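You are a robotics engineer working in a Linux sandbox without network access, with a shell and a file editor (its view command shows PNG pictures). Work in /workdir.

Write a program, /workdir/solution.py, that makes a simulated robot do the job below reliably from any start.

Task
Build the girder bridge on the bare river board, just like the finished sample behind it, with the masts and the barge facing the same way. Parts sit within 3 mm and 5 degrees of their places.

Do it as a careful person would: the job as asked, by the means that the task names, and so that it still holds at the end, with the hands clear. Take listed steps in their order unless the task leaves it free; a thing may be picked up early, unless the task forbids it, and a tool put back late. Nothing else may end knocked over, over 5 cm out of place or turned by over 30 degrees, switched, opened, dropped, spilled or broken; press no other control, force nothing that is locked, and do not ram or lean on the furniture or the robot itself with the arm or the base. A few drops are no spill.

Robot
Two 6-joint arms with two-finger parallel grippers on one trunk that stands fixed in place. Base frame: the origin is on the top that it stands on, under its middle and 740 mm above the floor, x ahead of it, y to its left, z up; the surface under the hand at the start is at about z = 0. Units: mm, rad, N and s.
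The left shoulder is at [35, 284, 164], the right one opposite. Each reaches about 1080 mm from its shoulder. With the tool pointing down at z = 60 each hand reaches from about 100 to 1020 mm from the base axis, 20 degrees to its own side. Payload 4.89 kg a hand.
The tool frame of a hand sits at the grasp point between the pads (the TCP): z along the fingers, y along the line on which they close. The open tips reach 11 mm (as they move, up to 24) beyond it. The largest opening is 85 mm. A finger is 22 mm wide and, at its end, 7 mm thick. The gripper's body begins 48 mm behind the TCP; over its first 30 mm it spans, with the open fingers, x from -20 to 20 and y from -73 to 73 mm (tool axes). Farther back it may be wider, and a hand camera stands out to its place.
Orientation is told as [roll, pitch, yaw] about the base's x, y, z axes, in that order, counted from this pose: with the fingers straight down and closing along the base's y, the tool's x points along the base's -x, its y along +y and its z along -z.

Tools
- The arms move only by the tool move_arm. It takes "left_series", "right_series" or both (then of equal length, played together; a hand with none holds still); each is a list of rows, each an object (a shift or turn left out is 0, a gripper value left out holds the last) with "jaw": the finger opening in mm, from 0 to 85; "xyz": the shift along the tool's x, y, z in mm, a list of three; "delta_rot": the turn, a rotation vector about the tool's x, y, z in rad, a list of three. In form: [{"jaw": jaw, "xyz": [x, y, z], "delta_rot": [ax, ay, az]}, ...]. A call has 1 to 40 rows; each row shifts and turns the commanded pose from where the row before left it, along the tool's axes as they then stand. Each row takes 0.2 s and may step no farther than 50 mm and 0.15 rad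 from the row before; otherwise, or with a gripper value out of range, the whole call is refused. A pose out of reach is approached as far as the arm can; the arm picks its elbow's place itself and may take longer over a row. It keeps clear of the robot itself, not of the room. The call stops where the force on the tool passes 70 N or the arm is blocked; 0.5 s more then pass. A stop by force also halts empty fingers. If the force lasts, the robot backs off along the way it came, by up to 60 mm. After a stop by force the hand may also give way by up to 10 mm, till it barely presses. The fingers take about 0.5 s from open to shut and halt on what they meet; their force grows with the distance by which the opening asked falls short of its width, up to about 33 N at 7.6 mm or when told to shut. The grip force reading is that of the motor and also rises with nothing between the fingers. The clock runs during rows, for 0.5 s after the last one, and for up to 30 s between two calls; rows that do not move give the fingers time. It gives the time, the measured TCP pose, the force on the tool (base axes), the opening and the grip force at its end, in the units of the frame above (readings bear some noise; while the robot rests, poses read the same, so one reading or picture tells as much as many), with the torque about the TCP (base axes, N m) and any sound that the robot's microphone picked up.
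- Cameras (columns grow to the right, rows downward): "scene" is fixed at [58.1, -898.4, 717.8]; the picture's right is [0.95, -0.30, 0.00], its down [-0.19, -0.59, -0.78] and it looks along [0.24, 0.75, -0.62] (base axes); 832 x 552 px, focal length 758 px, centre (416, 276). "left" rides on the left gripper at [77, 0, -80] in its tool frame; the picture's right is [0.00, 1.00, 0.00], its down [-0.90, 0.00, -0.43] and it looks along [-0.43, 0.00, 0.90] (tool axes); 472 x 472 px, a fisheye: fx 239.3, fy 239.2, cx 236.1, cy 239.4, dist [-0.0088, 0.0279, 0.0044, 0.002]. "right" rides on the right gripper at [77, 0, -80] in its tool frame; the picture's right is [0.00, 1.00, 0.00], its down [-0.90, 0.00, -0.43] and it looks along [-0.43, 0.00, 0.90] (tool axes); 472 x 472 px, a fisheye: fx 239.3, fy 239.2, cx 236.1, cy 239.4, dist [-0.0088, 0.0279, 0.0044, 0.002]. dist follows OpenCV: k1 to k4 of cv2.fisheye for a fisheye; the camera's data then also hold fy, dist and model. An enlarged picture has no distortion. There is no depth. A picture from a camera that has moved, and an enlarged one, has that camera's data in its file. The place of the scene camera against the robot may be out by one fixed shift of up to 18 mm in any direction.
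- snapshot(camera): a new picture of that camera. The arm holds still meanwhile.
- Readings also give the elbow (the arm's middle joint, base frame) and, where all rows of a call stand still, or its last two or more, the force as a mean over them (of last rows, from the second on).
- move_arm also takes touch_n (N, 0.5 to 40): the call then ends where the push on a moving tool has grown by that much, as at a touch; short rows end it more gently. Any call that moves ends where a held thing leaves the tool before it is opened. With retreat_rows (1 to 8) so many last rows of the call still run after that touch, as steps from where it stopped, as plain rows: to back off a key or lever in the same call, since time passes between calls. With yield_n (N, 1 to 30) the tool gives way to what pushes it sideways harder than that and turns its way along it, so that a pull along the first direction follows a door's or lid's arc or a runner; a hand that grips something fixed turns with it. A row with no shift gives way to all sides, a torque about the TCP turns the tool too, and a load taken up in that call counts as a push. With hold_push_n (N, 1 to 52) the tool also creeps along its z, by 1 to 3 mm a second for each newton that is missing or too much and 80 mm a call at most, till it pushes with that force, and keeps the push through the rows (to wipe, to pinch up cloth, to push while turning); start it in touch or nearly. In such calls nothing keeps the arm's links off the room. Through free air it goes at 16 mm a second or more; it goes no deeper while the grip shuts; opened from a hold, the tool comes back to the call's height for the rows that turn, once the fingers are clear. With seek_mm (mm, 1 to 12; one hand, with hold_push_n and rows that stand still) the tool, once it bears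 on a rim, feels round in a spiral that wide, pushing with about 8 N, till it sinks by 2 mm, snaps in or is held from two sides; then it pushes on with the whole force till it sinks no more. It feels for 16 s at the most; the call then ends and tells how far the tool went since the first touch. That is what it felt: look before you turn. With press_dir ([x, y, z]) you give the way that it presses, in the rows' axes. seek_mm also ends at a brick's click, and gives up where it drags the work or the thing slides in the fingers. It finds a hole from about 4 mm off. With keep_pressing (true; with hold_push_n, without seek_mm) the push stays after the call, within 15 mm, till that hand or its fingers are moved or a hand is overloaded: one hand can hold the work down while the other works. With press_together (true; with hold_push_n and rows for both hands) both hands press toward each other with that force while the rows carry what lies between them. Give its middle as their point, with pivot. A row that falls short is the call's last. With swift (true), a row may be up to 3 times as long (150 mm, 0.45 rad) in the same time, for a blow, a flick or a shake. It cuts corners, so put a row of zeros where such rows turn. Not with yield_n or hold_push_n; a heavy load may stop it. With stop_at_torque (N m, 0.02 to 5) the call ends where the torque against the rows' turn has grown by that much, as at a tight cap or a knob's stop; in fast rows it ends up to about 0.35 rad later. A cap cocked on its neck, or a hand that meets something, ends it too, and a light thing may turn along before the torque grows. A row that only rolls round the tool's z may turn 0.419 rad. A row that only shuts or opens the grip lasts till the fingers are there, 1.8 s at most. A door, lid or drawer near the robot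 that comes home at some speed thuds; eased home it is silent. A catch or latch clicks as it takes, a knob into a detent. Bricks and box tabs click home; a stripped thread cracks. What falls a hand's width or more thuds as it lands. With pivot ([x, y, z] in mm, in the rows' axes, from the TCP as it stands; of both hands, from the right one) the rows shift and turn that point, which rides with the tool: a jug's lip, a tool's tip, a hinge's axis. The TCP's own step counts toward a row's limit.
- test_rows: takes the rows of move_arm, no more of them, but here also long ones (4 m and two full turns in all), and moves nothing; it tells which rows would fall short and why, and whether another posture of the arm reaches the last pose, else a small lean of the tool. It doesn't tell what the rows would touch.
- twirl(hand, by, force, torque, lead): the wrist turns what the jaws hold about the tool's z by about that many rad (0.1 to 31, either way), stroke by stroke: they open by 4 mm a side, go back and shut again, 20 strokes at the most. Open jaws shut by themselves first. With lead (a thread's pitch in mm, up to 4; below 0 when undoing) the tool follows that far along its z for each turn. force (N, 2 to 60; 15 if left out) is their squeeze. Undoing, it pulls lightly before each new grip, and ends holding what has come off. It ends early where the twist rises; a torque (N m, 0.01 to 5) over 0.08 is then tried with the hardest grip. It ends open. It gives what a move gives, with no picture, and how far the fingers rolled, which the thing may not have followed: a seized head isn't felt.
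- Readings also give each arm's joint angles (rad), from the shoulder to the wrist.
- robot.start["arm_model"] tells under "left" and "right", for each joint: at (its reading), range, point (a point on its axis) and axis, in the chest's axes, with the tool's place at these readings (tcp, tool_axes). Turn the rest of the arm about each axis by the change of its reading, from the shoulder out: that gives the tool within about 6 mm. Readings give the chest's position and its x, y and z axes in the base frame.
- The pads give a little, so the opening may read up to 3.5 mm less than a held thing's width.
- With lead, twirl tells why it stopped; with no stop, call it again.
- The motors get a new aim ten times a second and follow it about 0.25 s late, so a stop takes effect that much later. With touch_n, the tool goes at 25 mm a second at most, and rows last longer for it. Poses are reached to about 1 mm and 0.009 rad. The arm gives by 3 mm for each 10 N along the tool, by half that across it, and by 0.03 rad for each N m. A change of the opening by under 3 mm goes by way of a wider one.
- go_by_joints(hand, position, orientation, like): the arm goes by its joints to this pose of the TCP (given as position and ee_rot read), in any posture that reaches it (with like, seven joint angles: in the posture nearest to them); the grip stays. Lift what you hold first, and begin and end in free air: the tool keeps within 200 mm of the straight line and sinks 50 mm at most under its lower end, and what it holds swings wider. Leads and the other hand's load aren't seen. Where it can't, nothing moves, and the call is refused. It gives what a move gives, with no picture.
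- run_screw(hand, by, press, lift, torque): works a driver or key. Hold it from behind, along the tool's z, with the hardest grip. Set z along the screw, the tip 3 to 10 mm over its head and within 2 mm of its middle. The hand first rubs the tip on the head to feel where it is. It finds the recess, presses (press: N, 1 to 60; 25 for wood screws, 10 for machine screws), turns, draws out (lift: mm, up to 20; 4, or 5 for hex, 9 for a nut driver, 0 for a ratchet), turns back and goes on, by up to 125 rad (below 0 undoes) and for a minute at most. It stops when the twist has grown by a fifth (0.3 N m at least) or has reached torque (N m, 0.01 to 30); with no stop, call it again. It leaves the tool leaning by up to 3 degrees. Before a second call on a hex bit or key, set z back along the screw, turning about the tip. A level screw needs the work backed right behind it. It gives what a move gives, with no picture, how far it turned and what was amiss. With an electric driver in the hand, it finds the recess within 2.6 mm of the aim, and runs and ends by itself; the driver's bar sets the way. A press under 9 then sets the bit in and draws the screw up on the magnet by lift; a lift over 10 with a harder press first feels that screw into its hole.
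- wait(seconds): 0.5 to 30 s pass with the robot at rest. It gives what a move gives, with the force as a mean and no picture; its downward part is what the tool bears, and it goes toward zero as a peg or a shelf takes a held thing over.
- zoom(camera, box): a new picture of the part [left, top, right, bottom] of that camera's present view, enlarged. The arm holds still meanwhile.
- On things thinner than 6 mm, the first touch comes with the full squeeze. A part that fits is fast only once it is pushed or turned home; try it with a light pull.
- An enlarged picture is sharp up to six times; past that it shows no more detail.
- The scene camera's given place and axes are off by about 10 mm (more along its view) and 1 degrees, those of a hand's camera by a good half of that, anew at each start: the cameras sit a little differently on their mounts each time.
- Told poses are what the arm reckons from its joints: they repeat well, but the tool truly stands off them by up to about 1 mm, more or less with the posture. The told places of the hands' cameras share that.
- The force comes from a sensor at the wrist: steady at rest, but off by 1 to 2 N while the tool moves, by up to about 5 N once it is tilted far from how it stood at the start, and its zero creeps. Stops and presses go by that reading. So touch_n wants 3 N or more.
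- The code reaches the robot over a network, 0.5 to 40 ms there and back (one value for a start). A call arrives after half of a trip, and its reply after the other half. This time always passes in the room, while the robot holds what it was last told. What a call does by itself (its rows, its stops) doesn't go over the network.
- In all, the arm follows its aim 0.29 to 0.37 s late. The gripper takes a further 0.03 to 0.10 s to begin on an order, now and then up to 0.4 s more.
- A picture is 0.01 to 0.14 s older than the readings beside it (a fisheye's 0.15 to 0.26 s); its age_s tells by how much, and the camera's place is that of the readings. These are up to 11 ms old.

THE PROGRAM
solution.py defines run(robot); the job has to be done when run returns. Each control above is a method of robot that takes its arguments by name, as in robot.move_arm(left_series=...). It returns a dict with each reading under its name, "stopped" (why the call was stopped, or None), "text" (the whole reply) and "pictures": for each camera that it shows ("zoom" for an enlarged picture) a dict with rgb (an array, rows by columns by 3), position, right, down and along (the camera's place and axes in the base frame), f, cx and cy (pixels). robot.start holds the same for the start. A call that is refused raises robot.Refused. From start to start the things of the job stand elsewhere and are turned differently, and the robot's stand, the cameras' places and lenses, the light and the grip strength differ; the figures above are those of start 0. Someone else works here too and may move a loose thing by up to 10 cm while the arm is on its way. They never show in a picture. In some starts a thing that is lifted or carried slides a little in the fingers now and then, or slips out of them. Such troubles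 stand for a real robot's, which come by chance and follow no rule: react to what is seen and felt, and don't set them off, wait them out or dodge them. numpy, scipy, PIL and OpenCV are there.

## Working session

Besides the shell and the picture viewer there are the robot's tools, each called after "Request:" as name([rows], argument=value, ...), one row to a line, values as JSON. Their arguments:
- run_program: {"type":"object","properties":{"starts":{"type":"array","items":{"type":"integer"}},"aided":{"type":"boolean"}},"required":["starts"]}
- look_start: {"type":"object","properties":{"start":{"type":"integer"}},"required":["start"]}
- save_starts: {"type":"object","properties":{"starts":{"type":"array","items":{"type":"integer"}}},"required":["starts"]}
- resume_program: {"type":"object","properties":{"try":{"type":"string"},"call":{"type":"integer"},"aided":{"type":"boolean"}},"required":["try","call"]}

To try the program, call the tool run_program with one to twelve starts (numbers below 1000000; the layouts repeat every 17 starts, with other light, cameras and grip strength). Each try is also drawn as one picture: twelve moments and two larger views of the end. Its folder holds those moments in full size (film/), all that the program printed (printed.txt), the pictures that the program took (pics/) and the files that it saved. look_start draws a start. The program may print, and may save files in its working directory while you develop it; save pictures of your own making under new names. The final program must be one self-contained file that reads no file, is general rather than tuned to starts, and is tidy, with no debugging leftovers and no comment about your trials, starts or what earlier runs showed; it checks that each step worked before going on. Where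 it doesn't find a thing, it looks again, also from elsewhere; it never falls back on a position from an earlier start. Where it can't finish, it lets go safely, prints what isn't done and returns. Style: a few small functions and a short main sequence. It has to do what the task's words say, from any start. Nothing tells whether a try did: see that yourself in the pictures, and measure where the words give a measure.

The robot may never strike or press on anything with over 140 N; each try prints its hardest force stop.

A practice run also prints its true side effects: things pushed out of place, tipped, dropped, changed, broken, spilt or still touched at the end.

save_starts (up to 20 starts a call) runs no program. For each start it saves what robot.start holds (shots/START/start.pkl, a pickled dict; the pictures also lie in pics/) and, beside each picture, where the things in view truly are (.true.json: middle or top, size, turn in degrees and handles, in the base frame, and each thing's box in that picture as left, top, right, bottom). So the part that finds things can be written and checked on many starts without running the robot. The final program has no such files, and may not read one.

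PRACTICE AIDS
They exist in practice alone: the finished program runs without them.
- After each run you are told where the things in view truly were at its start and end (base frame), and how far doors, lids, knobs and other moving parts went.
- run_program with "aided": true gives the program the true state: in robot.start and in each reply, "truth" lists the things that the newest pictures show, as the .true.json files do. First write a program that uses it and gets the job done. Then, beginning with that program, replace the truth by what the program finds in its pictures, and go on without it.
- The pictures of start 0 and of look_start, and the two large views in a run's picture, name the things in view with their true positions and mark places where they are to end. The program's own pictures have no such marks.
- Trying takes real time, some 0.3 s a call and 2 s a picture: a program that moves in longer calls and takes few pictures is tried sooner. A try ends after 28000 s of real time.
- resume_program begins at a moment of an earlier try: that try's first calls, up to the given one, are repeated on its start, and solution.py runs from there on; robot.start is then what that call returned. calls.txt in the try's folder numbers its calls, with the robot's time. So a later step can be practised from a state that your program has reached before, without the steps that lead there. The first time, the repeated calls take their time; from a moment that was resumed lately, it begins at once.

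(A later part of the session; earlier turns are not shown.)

Request:
run_program(starts=[44,45,46,47,48,49,50,51,52,53,54,55])

```text
start 44: the program ran to its end; ended at 940 s after 562 calls; force stops 0; side effects: none; picture: runs/017_start44/film.png
truly, at the start (base frame, mm): stone pier middle [189.0, 90.0, 26.0], turned 92.0 degrees; red barge middle [508.0, 3.0, 10.0], turned -98.0 degrees; stone abutment middle [485.0, -202.0, 31.0], turned -73.0 degrees; track deck middle [441.0, -70.0, 9.0], turned -96.0 degrees; green top brace middle [477.0, -342.0, 5.0], turned 152.0 degrees; catenary mast middle [441.0, 155.0, 43.0], turned -57.0 degrees; green side girder middle [240.0, -242.0, 35.0], turned -127.0 degrees; green side girder middle [336.0, -186.0, 35.0], turned 86.0 degrees; stone abutment middle [167.0, 160.0, 31.0], turned -130.0 degrees; track deck middle [546.0, 408.0, 9.0], turned 24.0 degrees; green top brace middle [314.0, 506.0, 5.0], turned 87.0 degrees; catenary mast middle [438.0, 209.0, 43.0], turned 70.0 degrees; green side girder middle [189.0, 376.0, 35.0], turned -120.0 degrees; green side girder middle [401.0, 384.0, 35.0], turned 77.0 degrees; black headlamp middle [456.0, 627.0, 10.0], turned 160.0 degrees; river board middle [329.0, 100.0, 10.0], turned -90.0 degrees
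truly, at the end (base frame, mm): stone pier middle [134.0, -161.0, 14.0], turned -11.0 degrees; red barge middle [508.0, 3.0, 10.0], turned -98.0 degrees; stone abutment middle [485.0, -202.0, 31.0], turned -73.0 degrees; track deck middle [441.0, -70.0, 9.0], turned -96.0 degrees; green top brace middle [477.0, -342.0, 5.0], turned 152.0 degrees; catenary mast middle [441.0, 155.0, 43.0], turned -57.0 degrees; green side girder middle [240.0, -242.0, 35.0], turned -127.0 degrees; green side girder middle [336.0, -186.0, 35.0], turned 86.0 degrees; track deck middle [546.0, 408.0, 9.0], turned 24.0 degrees; green top brace middle [314.0, 506.0, 5.0], turned 87.0 degrees; catenary mast middle [438.0, 209.0, 43.0], turned 70.0 degrees; green side girder middle [189.0, 376.0, 35.0], turned -120.0 degrees; green side girder middle [401.0, 384.0, 35.0], turned 77.0 degrees
MODE tip
Setback: forced tip.
Setback: the left hand does not get to the pier.
Setback: the left hand does not get to the pier.
Setback: the left hand does not get to the pier.
Setback: the left hand does not get to the pier.
Setback: the left hand does not get to the pier.
Setback: the left hand does not get to the pier.
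Setback: the left hand does not get to the pier.
Setback: the left hand does not get to the pier.
Not in place: pier, abutment, abutment, barge, deck, deck, girder, girder, girder, girder, brace, brace, mast, mast.

start 45: the program ran to its end; ended at 2553 s after 1427 calls; force stops 0; side effects: none; picture: runs/017_start45/film.png
truly, at the start (base frame, mm): stone pier middle [520.0, -172.0, 26.0], turned 1.0 degrees; red barge middle [474.0, -42.0, 10.0], turned -49.0 degrees; stone abutment middle [415.0, -195.0, 31.0], turned -95.0 degrees; track deck middle [396.0, -76.0, 9.0], turned -85.0 degrees; green top brace middle [134.0, -220.0, 5.0], turned 108.0 degrees; catenary mast middle [410.0, 278.0, 43.0], turned 154.0 degrees; green side girder middle [231.0, -292.0, 35.0], turned -95.0 degrees; green side girder middle [311.0, -242.0, 35.0], turned 93.0 degrees; stone abutment middle [479.0, 313.0, 31.0], turned -17.0 degrees; track deck middle [406.0, 113.0, 9.0], turned 73.0 degrees; green top brace middle [77.0, 238.0, 5.0], turned -57.0 degrees; catenary mast middle [447.0, 228.0, 43.0], turned -91.0 degrees; green side girder middle [248.0, 332.0, 35.0], turned -99.0 degrees; green side girder middle [333.0, 399.0, 35.0], turned 108.0 degrees; river board middle [279.0, 50.0, 10.0], turned -90.0 degrees
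truly, at the end (base frame, mm): stone pier middle [285.0, 50.0, 38.0], turned -90.0 degrees; red barge middle [352.0, 143.0, 10.0], turned 106.0 degrees; stone abutment middle [285.0, -110.0, 43.0], turned -90.0 degrees; track deck middle [396.0, -76.0, 9.0], turned -85.0 degrees; green top brace middle [134.0, -220.0, 5.0], turned 108.0 degrees; catenary mast middle [415.0, 99.0, 43.0], turned 149.0 degrees; green side girder middle [231.0, -292.0, 35.0], turned -95.0 degrees; green side girder middle [311.0, -242.0, 35.0], turned 93.0 degrees; stone abutment middle [284.0, 210.0, 43.0], turned 90.0 degrees; track deck middle [450.0, 370.0, 9.0], turned 120.0 degrees; catenary mast middle [481.0, 50.0, 43.0], turned -90.0 degrees; green side girder middle [248.0, 332.0, 35.0], turned -99.0 degrees; green side girder middle [333.0, 399.0, 35.0], turned 108.0 degrees; river board middle [279.0, 50.0, 10.0], turned -90.0 degrees
truly, parts that move: door turns from 0 (shut) to 100 (open) degrees: 0 at the start, 0 to 0 on the way, 0 at the end
MODE drop
Setback: the right arm stopped: stopped in row 37 (right hand): the held thing left the tool; the commanded pose is now the measured one.
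Setback: the barge faces another way than it seemed to.
Setback: the left arm stopped: stopped in row 40 (left hand): the held thing left the tool; the commanded pose is now the measured one.
Setback: the barge faces another way than it seemed to.
Setback: the barge does not stand where it was put.
Setback: the left arm stopped: forced drop.
Setback: the fingers missed the barge.
Setback: the left arm stopped: stopped in row 7 (left hand): the held thing left the tool; the commanded pose is now the measured one.
dev time limit

start 46: the program ran to its end; ended at 2527 s after 1437 calls; force stops 0; side effects: none; picture: runs/017_start46/film.png
truly, at the start (base frame, mm): stone pier middle [465.0, 251.0, 26.0], turned 157.0 degrees; red barge middle [542.0, -158.0, 10.0], turned -36.0 degrees; stone abutment middle [481.0, -2.0, 31.0], turned 172.0 degrees; track deck middle [443.0, -128.0, 9.0], turned -94.0 degrees; green top brace middle [546.0, -274.0, 5.0], turned -53.0 degrees; catenary mast middle [549.0, 90.0, 43.0], turned -54.0 degrees; green side girder middle [199.0, -230.0, 35.0], turned 63.0 degrees; green side girder middle [397.0, -298.0, 35.0], turned 129.0 degrees; stone abutment middle [562.0, 287.0, 31.0], turned 25.0 degrees; track deck middle [455.0, 125.0, 9.0], turned -92.0 degrees; green top brace middle [551.0, 415.0, 5.0], turned 13.0 degrees; catenary mast middle [538.0, 196.0, 43.0], turned -96.0 degrees; green side girder middle [253.0, 296.0, 35.0], turned -130.0 degrees; green side girder middle [385.0, 327.0, 35.0], turned 71.0 degrees; black headlamp middle [456.0, 527.0, 10.0], turned 160.0 degrees; black headlamp middle [396.0, 535.0, 10.0], turned -160.0 degrees
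truly, at the end (base frame, mm): stone pier middle [335.0, 0.0, 38.0], turned 90.0 degrees; red barge middle [281.0, 64.0, 22.0], turned 90.0 degrees; stone abutment middle [335.0, -160.0, 43.0], turned -90.0 degrees; track deck middle [420.0, 60.0, 9.0], turned -91.0 degrees; green top brace middle [546.0, -274.0, 5.0], turned -53.0 degrees; catenary mast middle [441.0, -204.0, 43.0], turned -60.0 degrees; green side girder middle [199.0, -230.0, 35.0], turned 63.0 degrees; green side girder middle [397.0, -298.0, 35.0], turned 129.0 degrees; stone abutment middle [335.0, 160.0, 43.0], turned 90.0 degrees; track deck middle [335.0, -75.0, 65.0], turned -90.0 degrees; green top brace middle [551.0, 415.0, 5.0], turned 13.0 degrees; catenary mast middle [521.0, -160.0, 43.0], turned -90.0 degrees; green side girder middle [253.0, 296.0, 35.0], turned -130.0 degrees; green side girder middle [385.0, 327.0, 35.0], turned 71.0 degrees; river board middle [329.0, 0.0, 10.0], turned -90.0 degrees
MODE drop
Setback: the left arm stopped: forced drop.
Setback: the barge faces another way than it seemed to.
Setback: the barge faces another way than it seemed to.
Setback: the barge faces another way than it seemed to.
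Setback: the barge does not stand where it was put.
Setback: the barge is no longer there.
Setback: the right arm stopped: forced drop.
Setback: the mast faces another way than it seemed to.
Setback: the mast faces another way than it seemed to.
dev time limit

start 47: the program ran to its end; ended at 1463 s after 844 calls; force stops 0; side effects: none; picture: runs/017_start47/film.png
truly, at the start (base frame, mm): stone pier middle [537.0, -165.0, 26.0], turned -103.0 degrees; red barge middle [550.0, -257.0, 10.0], turned -105.0 degrees; stone abutment middle [446.0, -410.0, 31.0], turned -170.0 degrees; track deck middle [443.0, -254.0, 9.0], turned -88.0 degrees; green top brace middle [539.0, -417.0, 5.0], turned 78.0 degrees; catenary mast middle [553.0, -72.0, 43.0], turned -62.0 degrees; green side girder middle [278.0, -413.0, 35.0], turned -64.0 degrees; green side girder middle [374.0, -396.0, 35.0], turned 80.0 degrees; stone abutment middle [525.0, 168.0, 31.0], turned 15.0 degrees; track deck middle [457.0, 4.0, 9.0], turned -86.0 degrees; green top brace middle [514.0, 348.0, 5.0], turned -26.0 degrees; catenary mast middle [455.0, 188.0, 43.0], turned -119.0 degrees; green side girder middle [198.0, 197.0, 35.0], turned -87.0 degrees; green side girder middle [297.0, 202.0, 35.0], turned 106.0 degrees; river board middle [329.0, -100.0, 10.0], turned -90.0 degrees
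truly, at the end (base frame, mm): stone pier middle [336.0, -100.0, 38.0], turned -90.0 degrees; red barge middle [550.0, -257.0, 10.0], turned -105.0 degrees; stone abutment middle [530.0, -123.0, 31.0], turned -90.0 degrees; track deck middle [443.0, -254.0, 9.0], turned -88.0 degrees; green top brace middle [539.0, -417.0, 5.0], turned 78.0 degrees; catenary mast middle [553.0, -72.0, 43.0], turned -62.0 degrees; green side girder middle [278.0, -413.0, 35.0], turned -64.0 degrees; green side girder middle [374.0, -396.0, 35.0], turned 80.0 degrees; stone abutment middle [369.0, -230.0, 43.0], turned -123.0 degrees; track deck middle [457.0, 4.0, 9.0], turned -86.0 degrees; green top brace middle [514.0, 348.0, 5.0], turned -26.0 degrees; catenary mast middle [455.0, 188.0, 43.0], turned -119.0 degrees; green side girder middle [198.0, 197.0, 35.0], turned -87.0 degrees; green side girder middle [297.0, 202.0, 35.0], turned 106.0 degrees
MODE drop
Setback: the right arm stopped: stopped in row 30 (right hand): the held thing left the tool; the commanded pose is now the measured one.
Setback: the right arm stopped: forced drop.
Setback: the river board is not where it was.
Setback: the abutment is no longer there.
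Setback: the left arm does not get out of the way.
Setback: the left arm does not get out of the way.
Setback: the left arm does not get out of the way.
Setback: the left arm does not get out of the way.
Setback: the left arm does not get out of the way.
Not in place: abutment, abutment, barge, deck, deck, girder, girder, girder, girder, brace, brace, mast, mast.

start 48: the program ran to its end; ended at 2380 s after 1243 calls; force stops 0; side effects: none; picture: runs/017_start48/film.png
truly, at the start (base frame, mm): stone pier middle [350.0, 149.0, 26.0], turned -7.0 degrees; red barge middle [442.0, -151.0, 10.0], turned -27.0 degrees; stone abutment middle [367.0, -57.0, 31.0], turned 64.0 degrees; track deck middle [449.0, -256.0, 9.0], turned -18.0 degrees; green top brace middle [309.0, -458.0, 5.0], turned 90.0 degrees; catenary mast middle [372.0, 29.0, 43.0], turned -84.0 degrees; green side girder middle [181.0, -310.0, 35.0], turned -84.0 degrees; green side girder middle [266.0, -308.0, 35.0], turned 63.0 degrees; stone abutment middle [253.0, 449.0, 31.0], turned 134.0 degrees; track deck middle [416.0, 267.0, 9.0], turned 4.0 degrees; green top brace middle [373.0, 384.0, 5.0], turned -121.0 degrees; catenary mast middle [411.0, 122.0, 43.0], turned -12.0 degrees; green side girder middle [98.0, 238.0, 35.0], turned -111.0 degrees; green side girder middle [280.0, 309.0, 35.0], turned 91.0 degrees
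truly, at the end (base frame, mm): stone pier middle [208.0, 6.0, 38.0], turned -84.0 degrees; red barge middle [147.0, 65.0, 22.0], turned 96.0 degrees; stone abutment middle [226.0, -153.0, 43.0], turned -84.0 degrees; track deck middle [216.0, -69.0, 65.0], turned -84.0 degrees; green top brace middle [309.0, -458.0, 5.0], turned 90.0 degrees; catenary mast middle [372.0, 29.0, 43.0], turned -84.0 degrees; green side girder middle [181.0, -310.0, 35.0], turned -84.0 degrees; green side girder middle [266.0, -308.0, 35.0], turned 63.0 degrees; stone abutment middle [191.0, 166.0, 43.0], turned 95.0 degrees; track deck middle [411.0, -194.0, 9.0], turned 120.0 degrees; green top brace middle [373.0, 384.0, 5.0], turned -121.0 degrees; catenary mast middle [411.0, 122.0, 43.0], turned -12.0 degrees; green side girder middle [98.0, 238.0, 35.0], turned -111.0 degrees; green side girder middle [280.0, 309.0, 35.0], turned 91.0 degrees; river board middle [202.0, 6.0, 10.0], turned -84.0 degrees
MODE drop
Setback: the right arm stopped: forced drop.
Setback: the barge faces another way than it seemed to.
Setback: the barge is not as it should be in the hand.
Setback: the right arm stopped: forced drop.
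Setback: the left arm stopped: forced drop.
Setback: the barge faces another way than it seemed to.
Setback: the barge does not stand where it was put.
Setback: the left arm stopped: forced drop.
Setback: the deck faces another way than it seemed to.
Setback: the deck is not as it should be in the hand.
dev time limit

start 49: the program ran to its end; ended at 1623 s after 772 calls; force stops 0; side effects: none; picture: runs/017_start49/film.png
truly, at the start (base frame, mm): stone pier middle [537.0, -16.0, 26.0], turned -12.0 degrees; red barge middle [553.0, -111.0, 10.0], turned -99.0 degrees; stone abutment middle [134.0, -212.0, 31.0], turned -102.0 degrees; track deck middle [467.0, -114.0, 9.0], turned -92.0 degrees; green top brace middle [647.0, -288.0, 5.0], turned -91.0 degrees; catenary mast middle [535.0, 135.0, 43.0], turned -38.0 degrees; green side girder middle [290.0, -342.0, 35.0], turned -61.0 degrees; green side girder middle [418.0, -288.0, 35.0], turned 122.0 degrees; stone abutment middle [292.0, 447.0, 31.0], turned 132.0 degrees; track deck middle [508.0, 341.0, 9.0], turned 111.0 degrees; green top brace middle [189.0, 290.0, 5.0], turned -8.0 degrees; catenary mast middle [485.0, 79.0, 43.0], turned -160.0 degrees; green side girder middle [304.0, 285.0, 35.0], turned -75.0 degrees; green side girder middle [383.0, 333.0, 35.0], turned 104.0 degrees; black headlamp middle [456.0, 527.0, 10.0], turned 160.0 degrees; black headlamp middle [396.0, 535.0, 10.0], turned -160.0 degrees
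truly, at the end (base frame, mm): stone pier middle [450.0, 161.0, 26.0], turned -90.0 degrees; red barge middle [499.0, -393.0, 10.0], turned -170.0 degrees; stone abutment middle [210.0, 120.0, 31.0], turned 90.0 degrees; track deck middle [467.0, -114.0, 9.0], turned -92.0 degrees; green top brace middle [647.0, -288.0, 5.0], turned -91.0 degrees; catenary mast middle [535.0, 135.0, 43.0], turned -38.0 degrees; green side girder middle [290.0, -342.0, 35.0], turned -61.0 degrees; green side girder middle [418.0, -288.0, 35.0], turned 122.0 degrees; stone abutment middle [292.0, 447.0, 31.0], turned 132.0 degrees; track deck middle [508.0, 341.0, 9.0], turned 111.0 degrees; green top brace middle [192.0, 259.0, 5.0], turned 6.0 degrees; catenary mast middle [485.0, 79.0, 43.0], turned -160.0 degrees; green side girder middle [205.0, -163.0, 35.0], turned -60.0 degrees; green side girder middle [383.0, 333.0, 35.0], turned 104.0 degrees
truly, parts that move: door turns from 0 (shut) to 100 (open) degrees: 0 at the start, 0 to 0 on the way, 0 at the end
MODE tip
Setback: forced tip.
Setback: forced tip.
Setback: forced tip.
Setback: the left arm stopped: stopped in row 9 (left hand): the held thing left the tool; the commanded pose is now the measured one.
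Setback: forced tip.
Setback: the left arm stopped: stopped in row 8 (left hand): the held thing left the tool; the commanded pose is now the measured one.
Not in place: pier, abutment, abutment, barge, deck, deck, girder, girder, girder, girder, brace, brace, mast, mast.

start 50: the program ran to its end; ended at 2417 s after 1464 calls; force stops 0; side effects: none; picture: runs/017_start50/film.png
truly, at the start (base frame, mm): stone pier middle [176.0, 162.0, 26.0], turned -57.0 degrees; red barge middle [544.0, -20.0, 10.0], turned -64.0 degrees; stone abutment middle [498.0, -448.0, 31.0], turned -127.0 degrees; track deck middle [457.0, -61.0, 9.0], turned -83.0 degrees; green top brace middle [462.0, -233.0, 5.0], turned -87.0 degrees; catenary mast middle [463.0, 146.0, 43.0], turned 67.0 degrees; green side girder middle [179.0, -321.0, 35.0], turned -83.0 degrees; green side girder middle [350.0, -357.0, 35.0], turned -100.0 degrees; stone abutment middle [215.0, 349.0, 31.0], turned -36.0 degrees; track deck middle [556.0, 293.0, 9.0], turned 28.0 degrees; green top brace middle [541.0, 449.0, 5.0], turned -142.0 degrees; catenary mast middle [528.0, 116.0, 43.0], turned -129.0 degrees; green side girder middle [315.0, 333.0, 35.0], turned -95.0 degrees; green side girder middle [395.0, 334.0, 35.0], turned 82.0 degrees; black headlamp middle [456.0, 527.0, 10.0], turned 160.0 degrees; grey cab roof middle [480.0, 605.0, 14.0], turned -95.0 degrees
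truly, at the end (base frame, mm): stone pier middle [335.0, 0.0, 38.0], turned -90.0 degrees; red barge middle [281.0, 64.0, 22.0], turned 90.0 degrees; stone abutment middle [335.0, -160.0, 43.0], turned -90.0 degrees; track deck middle [429.0, -61.0, 9.0], turned -90.0 degrees; green top brace middle [531.0, -280.0, 5.0], turned -90.0 degrees; catenary mast middle [419.0, -326.0, 43.0], turned 60.0 degrees; green side girder middle [179.0, -321.0, 35.0], turned -83.0 degrees; green side girder middle [350.0, -357.0, 35.0], turned -100.0 degrees; stone abutment middle [335.0, 160.0, 43.0], turned 90.0 degrees; track deck middle [336.0, -76.0, 65.0], turned 90.0 degrees; green top brace middle [541.0, 449.0, 5.0], turned -142.0 degrees; catenary mast middle [365.0, -233.0, 43.0], turned -150.0 degrees; green side girder middle [315.0, 333.0, 35.0], turned -95.0 degrees; green side girder middle [395.0, 334.0, 35.0], turned 82.0 degrees; river board middle [329.0, 0.0, 10.0], turned -90.0 degrees
MODE drop
Setback: the right arm stopped: stopped in row 12 (right hand): the held thing left the tool; the commanded pose is now the measured one.
Setback: the right arm stopped: stopped in row 40 (right hand): the held thing left the tool; the commanded pose is now the measured one.
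Setback: the right arm stopped: stopped in row 12 (right hand): the held thing left the tool; the commanded pose is now the measured one.
dev time limit

start 51: the program ran to its end; ended at 1178 s after 663 calls; force stops 0; side effects: none; picture: runs/017_start51/film.png
truly, at the start (base frame, mm): stone pier middle [489.0, -89.0, 26.0], turned 169.0 degrees; red barge middle [484.0, -284.0, 10.0], turned 96.0 degrees; stone abutment middle [416.0, -344.0, 31.0], turned 125.0 degrees; track deck middle [404.0, -213.0, 9.0], turned -78.0 degrees; green top brace middle [523.0, -478.0, 5.0], turned 129.0 degrees; catenary mast middle [469.0, 11.0, 43.0], turned -46.0 degrees; green side girder middle [159.0, -267.0, 35.0], turned -91.0 degrees; green side girder middle [316.0, -384.0, 35.0], turned 84.0 degrees; stone abutment middle [388.0, 296.0, 31.0], turned -8.0 degrees; track deck middle [398.0, 122.0, 9.0], turned -91.0 degrees; green top brace middle [96.0, 121.0, 5.0], turned -37.0 degrees; catenary mast middle [504.0, 101.0, 43.0], turned 1.0 degrees; green side girder middle [267.0, 251.0, 35.0], turned -99.0 degrees; green side girder middle [322.0, 271.0, 35.0], turned 91.0 degrees
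truly, at the end (base frame, mm): stone pier middle [285.0, -50.0, 38.0], turned 90.0 degrees; red barge middle [248.0, 15.0, 22.0], turned 91.0 degrees; stone abutment middle [285.0, -210.0, 43.0], turned -90.0 degrees; track deck middle [404.0, -213.0, 9.0], turned -78.0 degrees; green top brace middle [523.0, -478.0, 5.0], turned 129.0 degrees; catenary mast middle [469.0, 11.0, 43.0], turned -46.0 degrees; green side girder middle [159.0, -267.0, 35.0], turned -91.0 degrees; green side girder middle [316.0, -384.0, 35.0], turned 84.0 degrees; stone abutment middle [285.0, 110.0, 43.0], turned 90.0 degrees; track deck middle [398.0, 122.0, 9.0], turned -91.0 degrees; green top brace middle [96.0, 121.0, 5.0], turned -37.0 degrees; catenary mast middle [504.0, 101.0, 43.0], turned 1.0 degrees; green side girder middle [267.0, 251.0, 35.0], turned -99.0 degrees; green side girder middle [322.0, 271.0, 35.0], turned 91.0 degrees
MODE drop
Setback: the right arm stopped: forced drop.
Setback: the barge faces another way than it seemed to.
Setback: the right arm stopped: stopped in row 6 (right hand): the force on the tool changed by as much as was asked; the commanded pose now lies on the row's line, as far along as the tool got.
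Setback: the right arm stopped: stopped in row 6 (right hand): the force on the tool changed by as much as was asked; the commanded pose now lies on the row's line, as far along as the tool got.
Setback: the right arm stopped: stopped in row 6 (right hand): the force on the tool changed by as much as was asked; the commanded pose now lies on the row's line, as far along as the tool got.
Setback: the barge faces another way than it seemed to.
Setback: the barge faces another way than it seemed to.
Setback: the barge faces another way than it seemed to.
Setback: the right arm stopped: stopped in row 8 (right hand): the force on the tool changed by as much as was asked; the commanded pose now lies on the row's line, as far along as the tool got.
Not in place: barge, deck, deck, girder, girder, girder, girder, brace, brace, mast, mast.

start 52: the program ran to its end; ended at 2262 s after 1220 calls; force stops 0; side effects: none; picture: runs/017_start52/film.png
truly, at the start (base frame, mm): stone pier middle [456.0, 2.0, 26.0], turned -129.0 degrees; red barge middle [531.0, -135.0, 10.0], turned -111.0 degrees; stone abutment middle [154.0, -194.0, 31.0], turned -154.0 degrees; track deck middle [555.0, -301.0, 9.0], turned -91.0 degrees; green top brace middle [328.0, -338.0, 5.0], turned -157.0 degrees; catenary mast middle [556.0, 95.0, 43.0], turned -85.0 degrees; green side girder middle [225.0, -289.0, 35.0], turned -98.0 degrees; green side girder middle [422.0, -279.0, 35.0], turned 90.0 degrees; stone abutment middle [612.0, 237.0, 31.0], turned -151.0 degrees; track deck middle [450.0, 175.0, 9.0], turned -82.0 degrees; green top brace middle [461.0, 342.0, 5.0], turned 113.0 degrees; catenary mast middle [524.0, 166.0, 43.0], turned -112.0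 degrees; green side girder middle [186.0, 291.0, 35.0], turned 77.0 degrees; green side girder middle [318.0, 346.0, 35.0], turned 93.0 degrees
truly, at the end (base frame, mm): stone pier middle [335.0, 0.0, 38.0], turned -90.0 degrees; red barge middle [281.0, 64.0, 22.0], turned 90.0 degrees; stone abutment middle [335.0, -160.0, 43.0], turned -90.0 degrees; track deck middle [335.0, -75.0, 65.0], turned -90.0 degrees; green top brace middle [335.0, -75.0, 133.0], turned -90.0 degrees; catenary mast middle [366.0, -170.0, 109.0], turned 89.0 degrees; green side girder middle [305.0, 76.0, 101.0], turned -90.0 degrees; green side girder middle [305.0, -75.0, 101.0], turned -90.0 degrees; stone abutment middle [335.0, 160.0, 43.0], turned 90.0 degrees; track deck middle [335.0, 76.0, 65.0], turned -90.0 degrees; green top brace middle [336.0, 76.0, 133.0], turned 91.0 degrees; catenary mast middle [323.0, 170.0, 109.0], turned 90.0 degrees; green side girder middle [365.0, -75.0, 101.0], turned 90.0 degrees; green side girder middle [366.0, 76.0, 101.0], turned 90.0 degrees
MODE drop
Setback: the right arm stopped: forced drop.
Setback: the right arm stopped: forced drop.
Setback: the right arm stopped: forced drop.
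Setback: the left arm stopped: forced drop.
Setback: the mast faces another way than it seemed to.
Setback: the left arm stopped: forced drop.
The bridge is built.

start 53: the program ran to its end; ended at 2472 s after 1297 calls; force stops 0; side effects: none; picture: runs/017_start53/film.png
truly, at the start (base frame, mm): stone pier middle [165.0, 41.0, 26.0], turned 128.0 degrees; red barge middle [482.0, -189.0, 10.0], turned -67.0 degrees; stone abutment middle [464.0, -27.0, 31.0], turned -6.0 degrees; track deck middle [525.0, -328.0, 9.0], turned -34.0 degrees; green top brace middle [118.0, -176.0, 5.0], turned 54.0 degrees; catenary mast middle [551.0, 108.0, 43.0], turned -78.0 degrees; green side girder middle [308.0, -289.0, 35.0], turned -105.0 degrees; green side girder middle [385.0, -317.0, 35.0], turned -72.0 degrees; stone abutment middle [448.0, 79.0, 31.0], turned -143.0 degrees; track deck middle [587.0, 283.0, 9.0], turned -17.0 degrees; green top brace middle [404.0, 452.0, 5.0], turned -87.0 degrees; catenary mast middle [437.0, 272.0, 43.0], turned -137.0 degrees; green side girder middle [183.0, 301.0, 35.0], turned -130.0 degrees; green side girder middle [304.0, 294.0, 35.0], turned 94.0 degrees; black headlamp middle [455.0, 527.0, 10.0], turned 160.0 degrees; black headlamp middle [395.0, 535.0, 10.0], turned -160.0 degrees
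truly, at the end (base frame, mm): stone pier middle [335.0, 0.0, 38.0], turned 90.0 degrees; red barge middle [281.0, 64.0, 22.0], turned 90.0 degrees; stone abutment middle [335.0, -160.0, 43.0], turned -90.0 degrees; track deck middle [335.0, 76.0, 65.0], turned -90.0 degrees; green top brace middle [118.0, -176.0, 5.0], turned 54.0 degrees; catenary mast middle [551.0, 108.0, 43.0], turned -78.0 degrees; green side girder middle [269.0, -109.0, 47.0], turned -91.0 degrees; green side girder middle [385.0, -317.0, 35.0], turned -72.0 degrees; stone abutment middle [335.0, 160.0, 43.0], turned 90.0 degrees; track deck middle [335.0, -75.0, 65.0], turned -90.0 degrees; green top brace middle [404.0, 452.0, 5.0], turned -87.0 degrees; catenary mast middle [437.0, 272.0, 43.0], turned -137.0 degrees; green side girder middle [183.0, 301.0, 35.0], turned -130.0 degrees; green side girder middle [304.0, 294.0, 35.0], turned 94.0 degrees; river board middle [329.0, 0.0, 10.0], turned -90.0 degrees
MODE drop
Setback: the right arm stopped: forced drop.
Setback: the right arm stopped: forced drop.
Setback: the right arm stopped: forced drop.
Setback: the deck faces another way than it seemed to.
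Setback: the deck faces another way than it seemed to.
Setback: the right arm stopped: forced drop.
Setback: the deck faces another way than it seemed to.
Setback: the right arm stopped: stopped in row 8 (right hand): the held thing left the tool; the commanded pose is now the measured one.
Setback: the deck faces another way than it seemed to.
Setback: the deck is not as it should be in the hand.
Setback: the right arm stopped: forced drop.
dev time limit

start 54: the program ran to its end; ended at 2455 s after 1414 calls; force stops 0; side effects: none; picture: runs/017_start54/film.png
truly, at the start (base frame, mm): stone pier middle [471.0, 5.0, 26.0], turned -80.0 degrees; red barge middle [557.0, -84.0, 10.0], turned -87.0 degrees; stone abutment middle [569.0, -355.0, 31.0], turned 119.0 degrees; track deck middle [459.0, -152.0, 9.0], turned -79.0 degrees; green top brace middle [436.0, -402.0, 5.0], turned 47.0 degrees; catenary mast middle [547.0, -18.0, 43.0], turned 88.0 degrees; green side girder middle [215.0, -300.0, 35.0], turned -121.0 degrees; green side girder middle [326.0, -304.0, 35.0], turned 77.0 degrees; stone abutment middle [526.0, 292.0, 31.0], turned 83.0 degrees; track deck middle [457.0, 129.0, 9.0], turned -90.0 degrees; green top brace middle [410.0, 311.0, 5.0], turned -91.0 degrees; catenary mast middle [521.0, 61.0, 43.0], turned -104.0 degrees; green side girder middle [189.0, 202.0, 35.0], turned -83.0 degrees; green side girder middle [340.0, 329.0, 35.0], turned 86.0 degrees
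truly, at the end (base frame, mm): stone pier middle [335.0, 0.0, 38.0], turned -90.0 degrees; red barge middle [281.0, 65.0, 22.0], turned 90.0 degrees; stone abutment middle [335.0, -160.0, 43.0], turned -90.0 degrees; track deck middle [421.0, -113.0, 9.0], turned -90.0 degrees; green top brace middle [436.0, -402.0, 5.0], turned 47.0 degrees; catenary mast middle [499.0, -158.0, 43.0], turned 90.0 degrees; green side girder middle [215.0, -300.0, 35.0], turned -121.0 degrees; green side girder middle [326.0, -304.0, 35.0], turned 77.0 degrees; stone abutment middle [335.0, 160.0, 43.0], turned 90.0 degrees; track deck middle [335.0, -75.0, 65.0], turned 90.0 degrees; green top brace middle [410.0, 311.0, 5.0], turned -91.0 degrees; catenary mast middle [521.0, 61.0, 43.0], turned -104.0 degrees; green side girder middle [340.0, 329.0, 35.0], turned 86.0 degrees; river board middle [329.0, 0.0, 10.0], turned -90.0 degrees
truly, parts that move: door turns from 0 (shut) to 100 (open) degrees: 0 at the start, 0 to 0 on the way, 0 at the end
MODE drop
Setback: the right arm stopped: forced drop.
Setback: the right arm stopped: forced drop.
Setback: the right arm stopped: forced drop.
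Setback: the right arm stopped: forced drop.
Setback: the right arm stopped: forced drop.
Setback: the deck faces another way than it seemed to.
Setback: the deck is not as it should be in the hand.
dev time limit

start 55: the program ran to its end; ended at 1332 s after 634 calls; force stops 0; side effects: none; picture: runs/017_start55/film.png
truly, at the start (base frame, mm): stone pier middle [452.0, -353.0, 26.0], turned -166.0 degrees; red barge middle [544.0, -238.0, 10.0], turned -51.0 degrees; stone abutment middle [579.0, -322.0, 31.0], turned -25.0 degrees; track deck middle [450.0, -190.0, 9.0], turned -79.0 degrees; green top brace middle [482.0, -523.0, 5.0], turned -1.0 degrees; catenary mast middle [514.0, 17.0, 43.0], turned -83.0 degrees; green side girder middle [310.0, -452.0, 35.0], turned -83.0 degrees; green side girder middle [391.0, -392.0, 35.0], turned 100.0 degrees; stone abutment middle [491.0, -64.0, 31.0], turned -100.0 degrees; track deck middle [593.0, 223.0, 9.0], turned -12.0 degrees; green top brace middle [460.0, 338.0, 5.0], turned -143.0 degrees; catenary mast middle [486.0, 70.0, 43.0], turned -153.0 degrees; green side girder middle [229.0, 152.0, 35.0], turned 80.0 degrees; green side girder middle [337.0, 190.0, 35.0], turned 91.0 degrees; river board middle [329.0, -100.0, 10.0], turned -90.0 degrees
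truly, at the end (base frame, mm): stone pier middle [210.0, -141.0, 26.0], turned 90.0 degrees; red barge middle [134.0, -437.0, 10.0], turned -164.0 degrees; stone abutment middle [211.0, -219.0, 31.0], turned 180.0 degrees; track deck middle [450.0, -190.0, 9.0], turned -79.0 degrees; green top brace middle [482.0, -523.0, 5.0], turned -1.0 degrees; catenary mast middle [514.0, 17.0, 43.0], turned -83.0 degrees; green side girder middle [310.0, -452.0, 35.0], turned -83.0 degrees; green side girder middle [391.0, -392.0, 35.0], turned 100.0 degrees; stone abutment middle [491.0, -64.0, 31.0], turned -100.0 degrees; track deck middle [593.0, 223.0, 9.0], turned -12.0 degrees; green top brace middle [416.0, 250.0, 5.0], turned -69.0 degrees; catenary mast middle [486.0, 70.0, 43.0], turned -153.0 degrees; green side girder middle [229.0, 152.0, 35.0], turned 80.0 degrees; green side girder middle [337.0, 190.0, 35.0], turned 91.0 degrees
MODE tip
Setback: forced tip.
Setback: forced tip.
Setback: forced tip.
Setback: forced tip.
Setback: the mast faces another way than it seemed to.
Not in place: pier, abutment, abutment, barge, deck, deck, girder, girder, girder, girder, brace, brace, mast, mast.
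```

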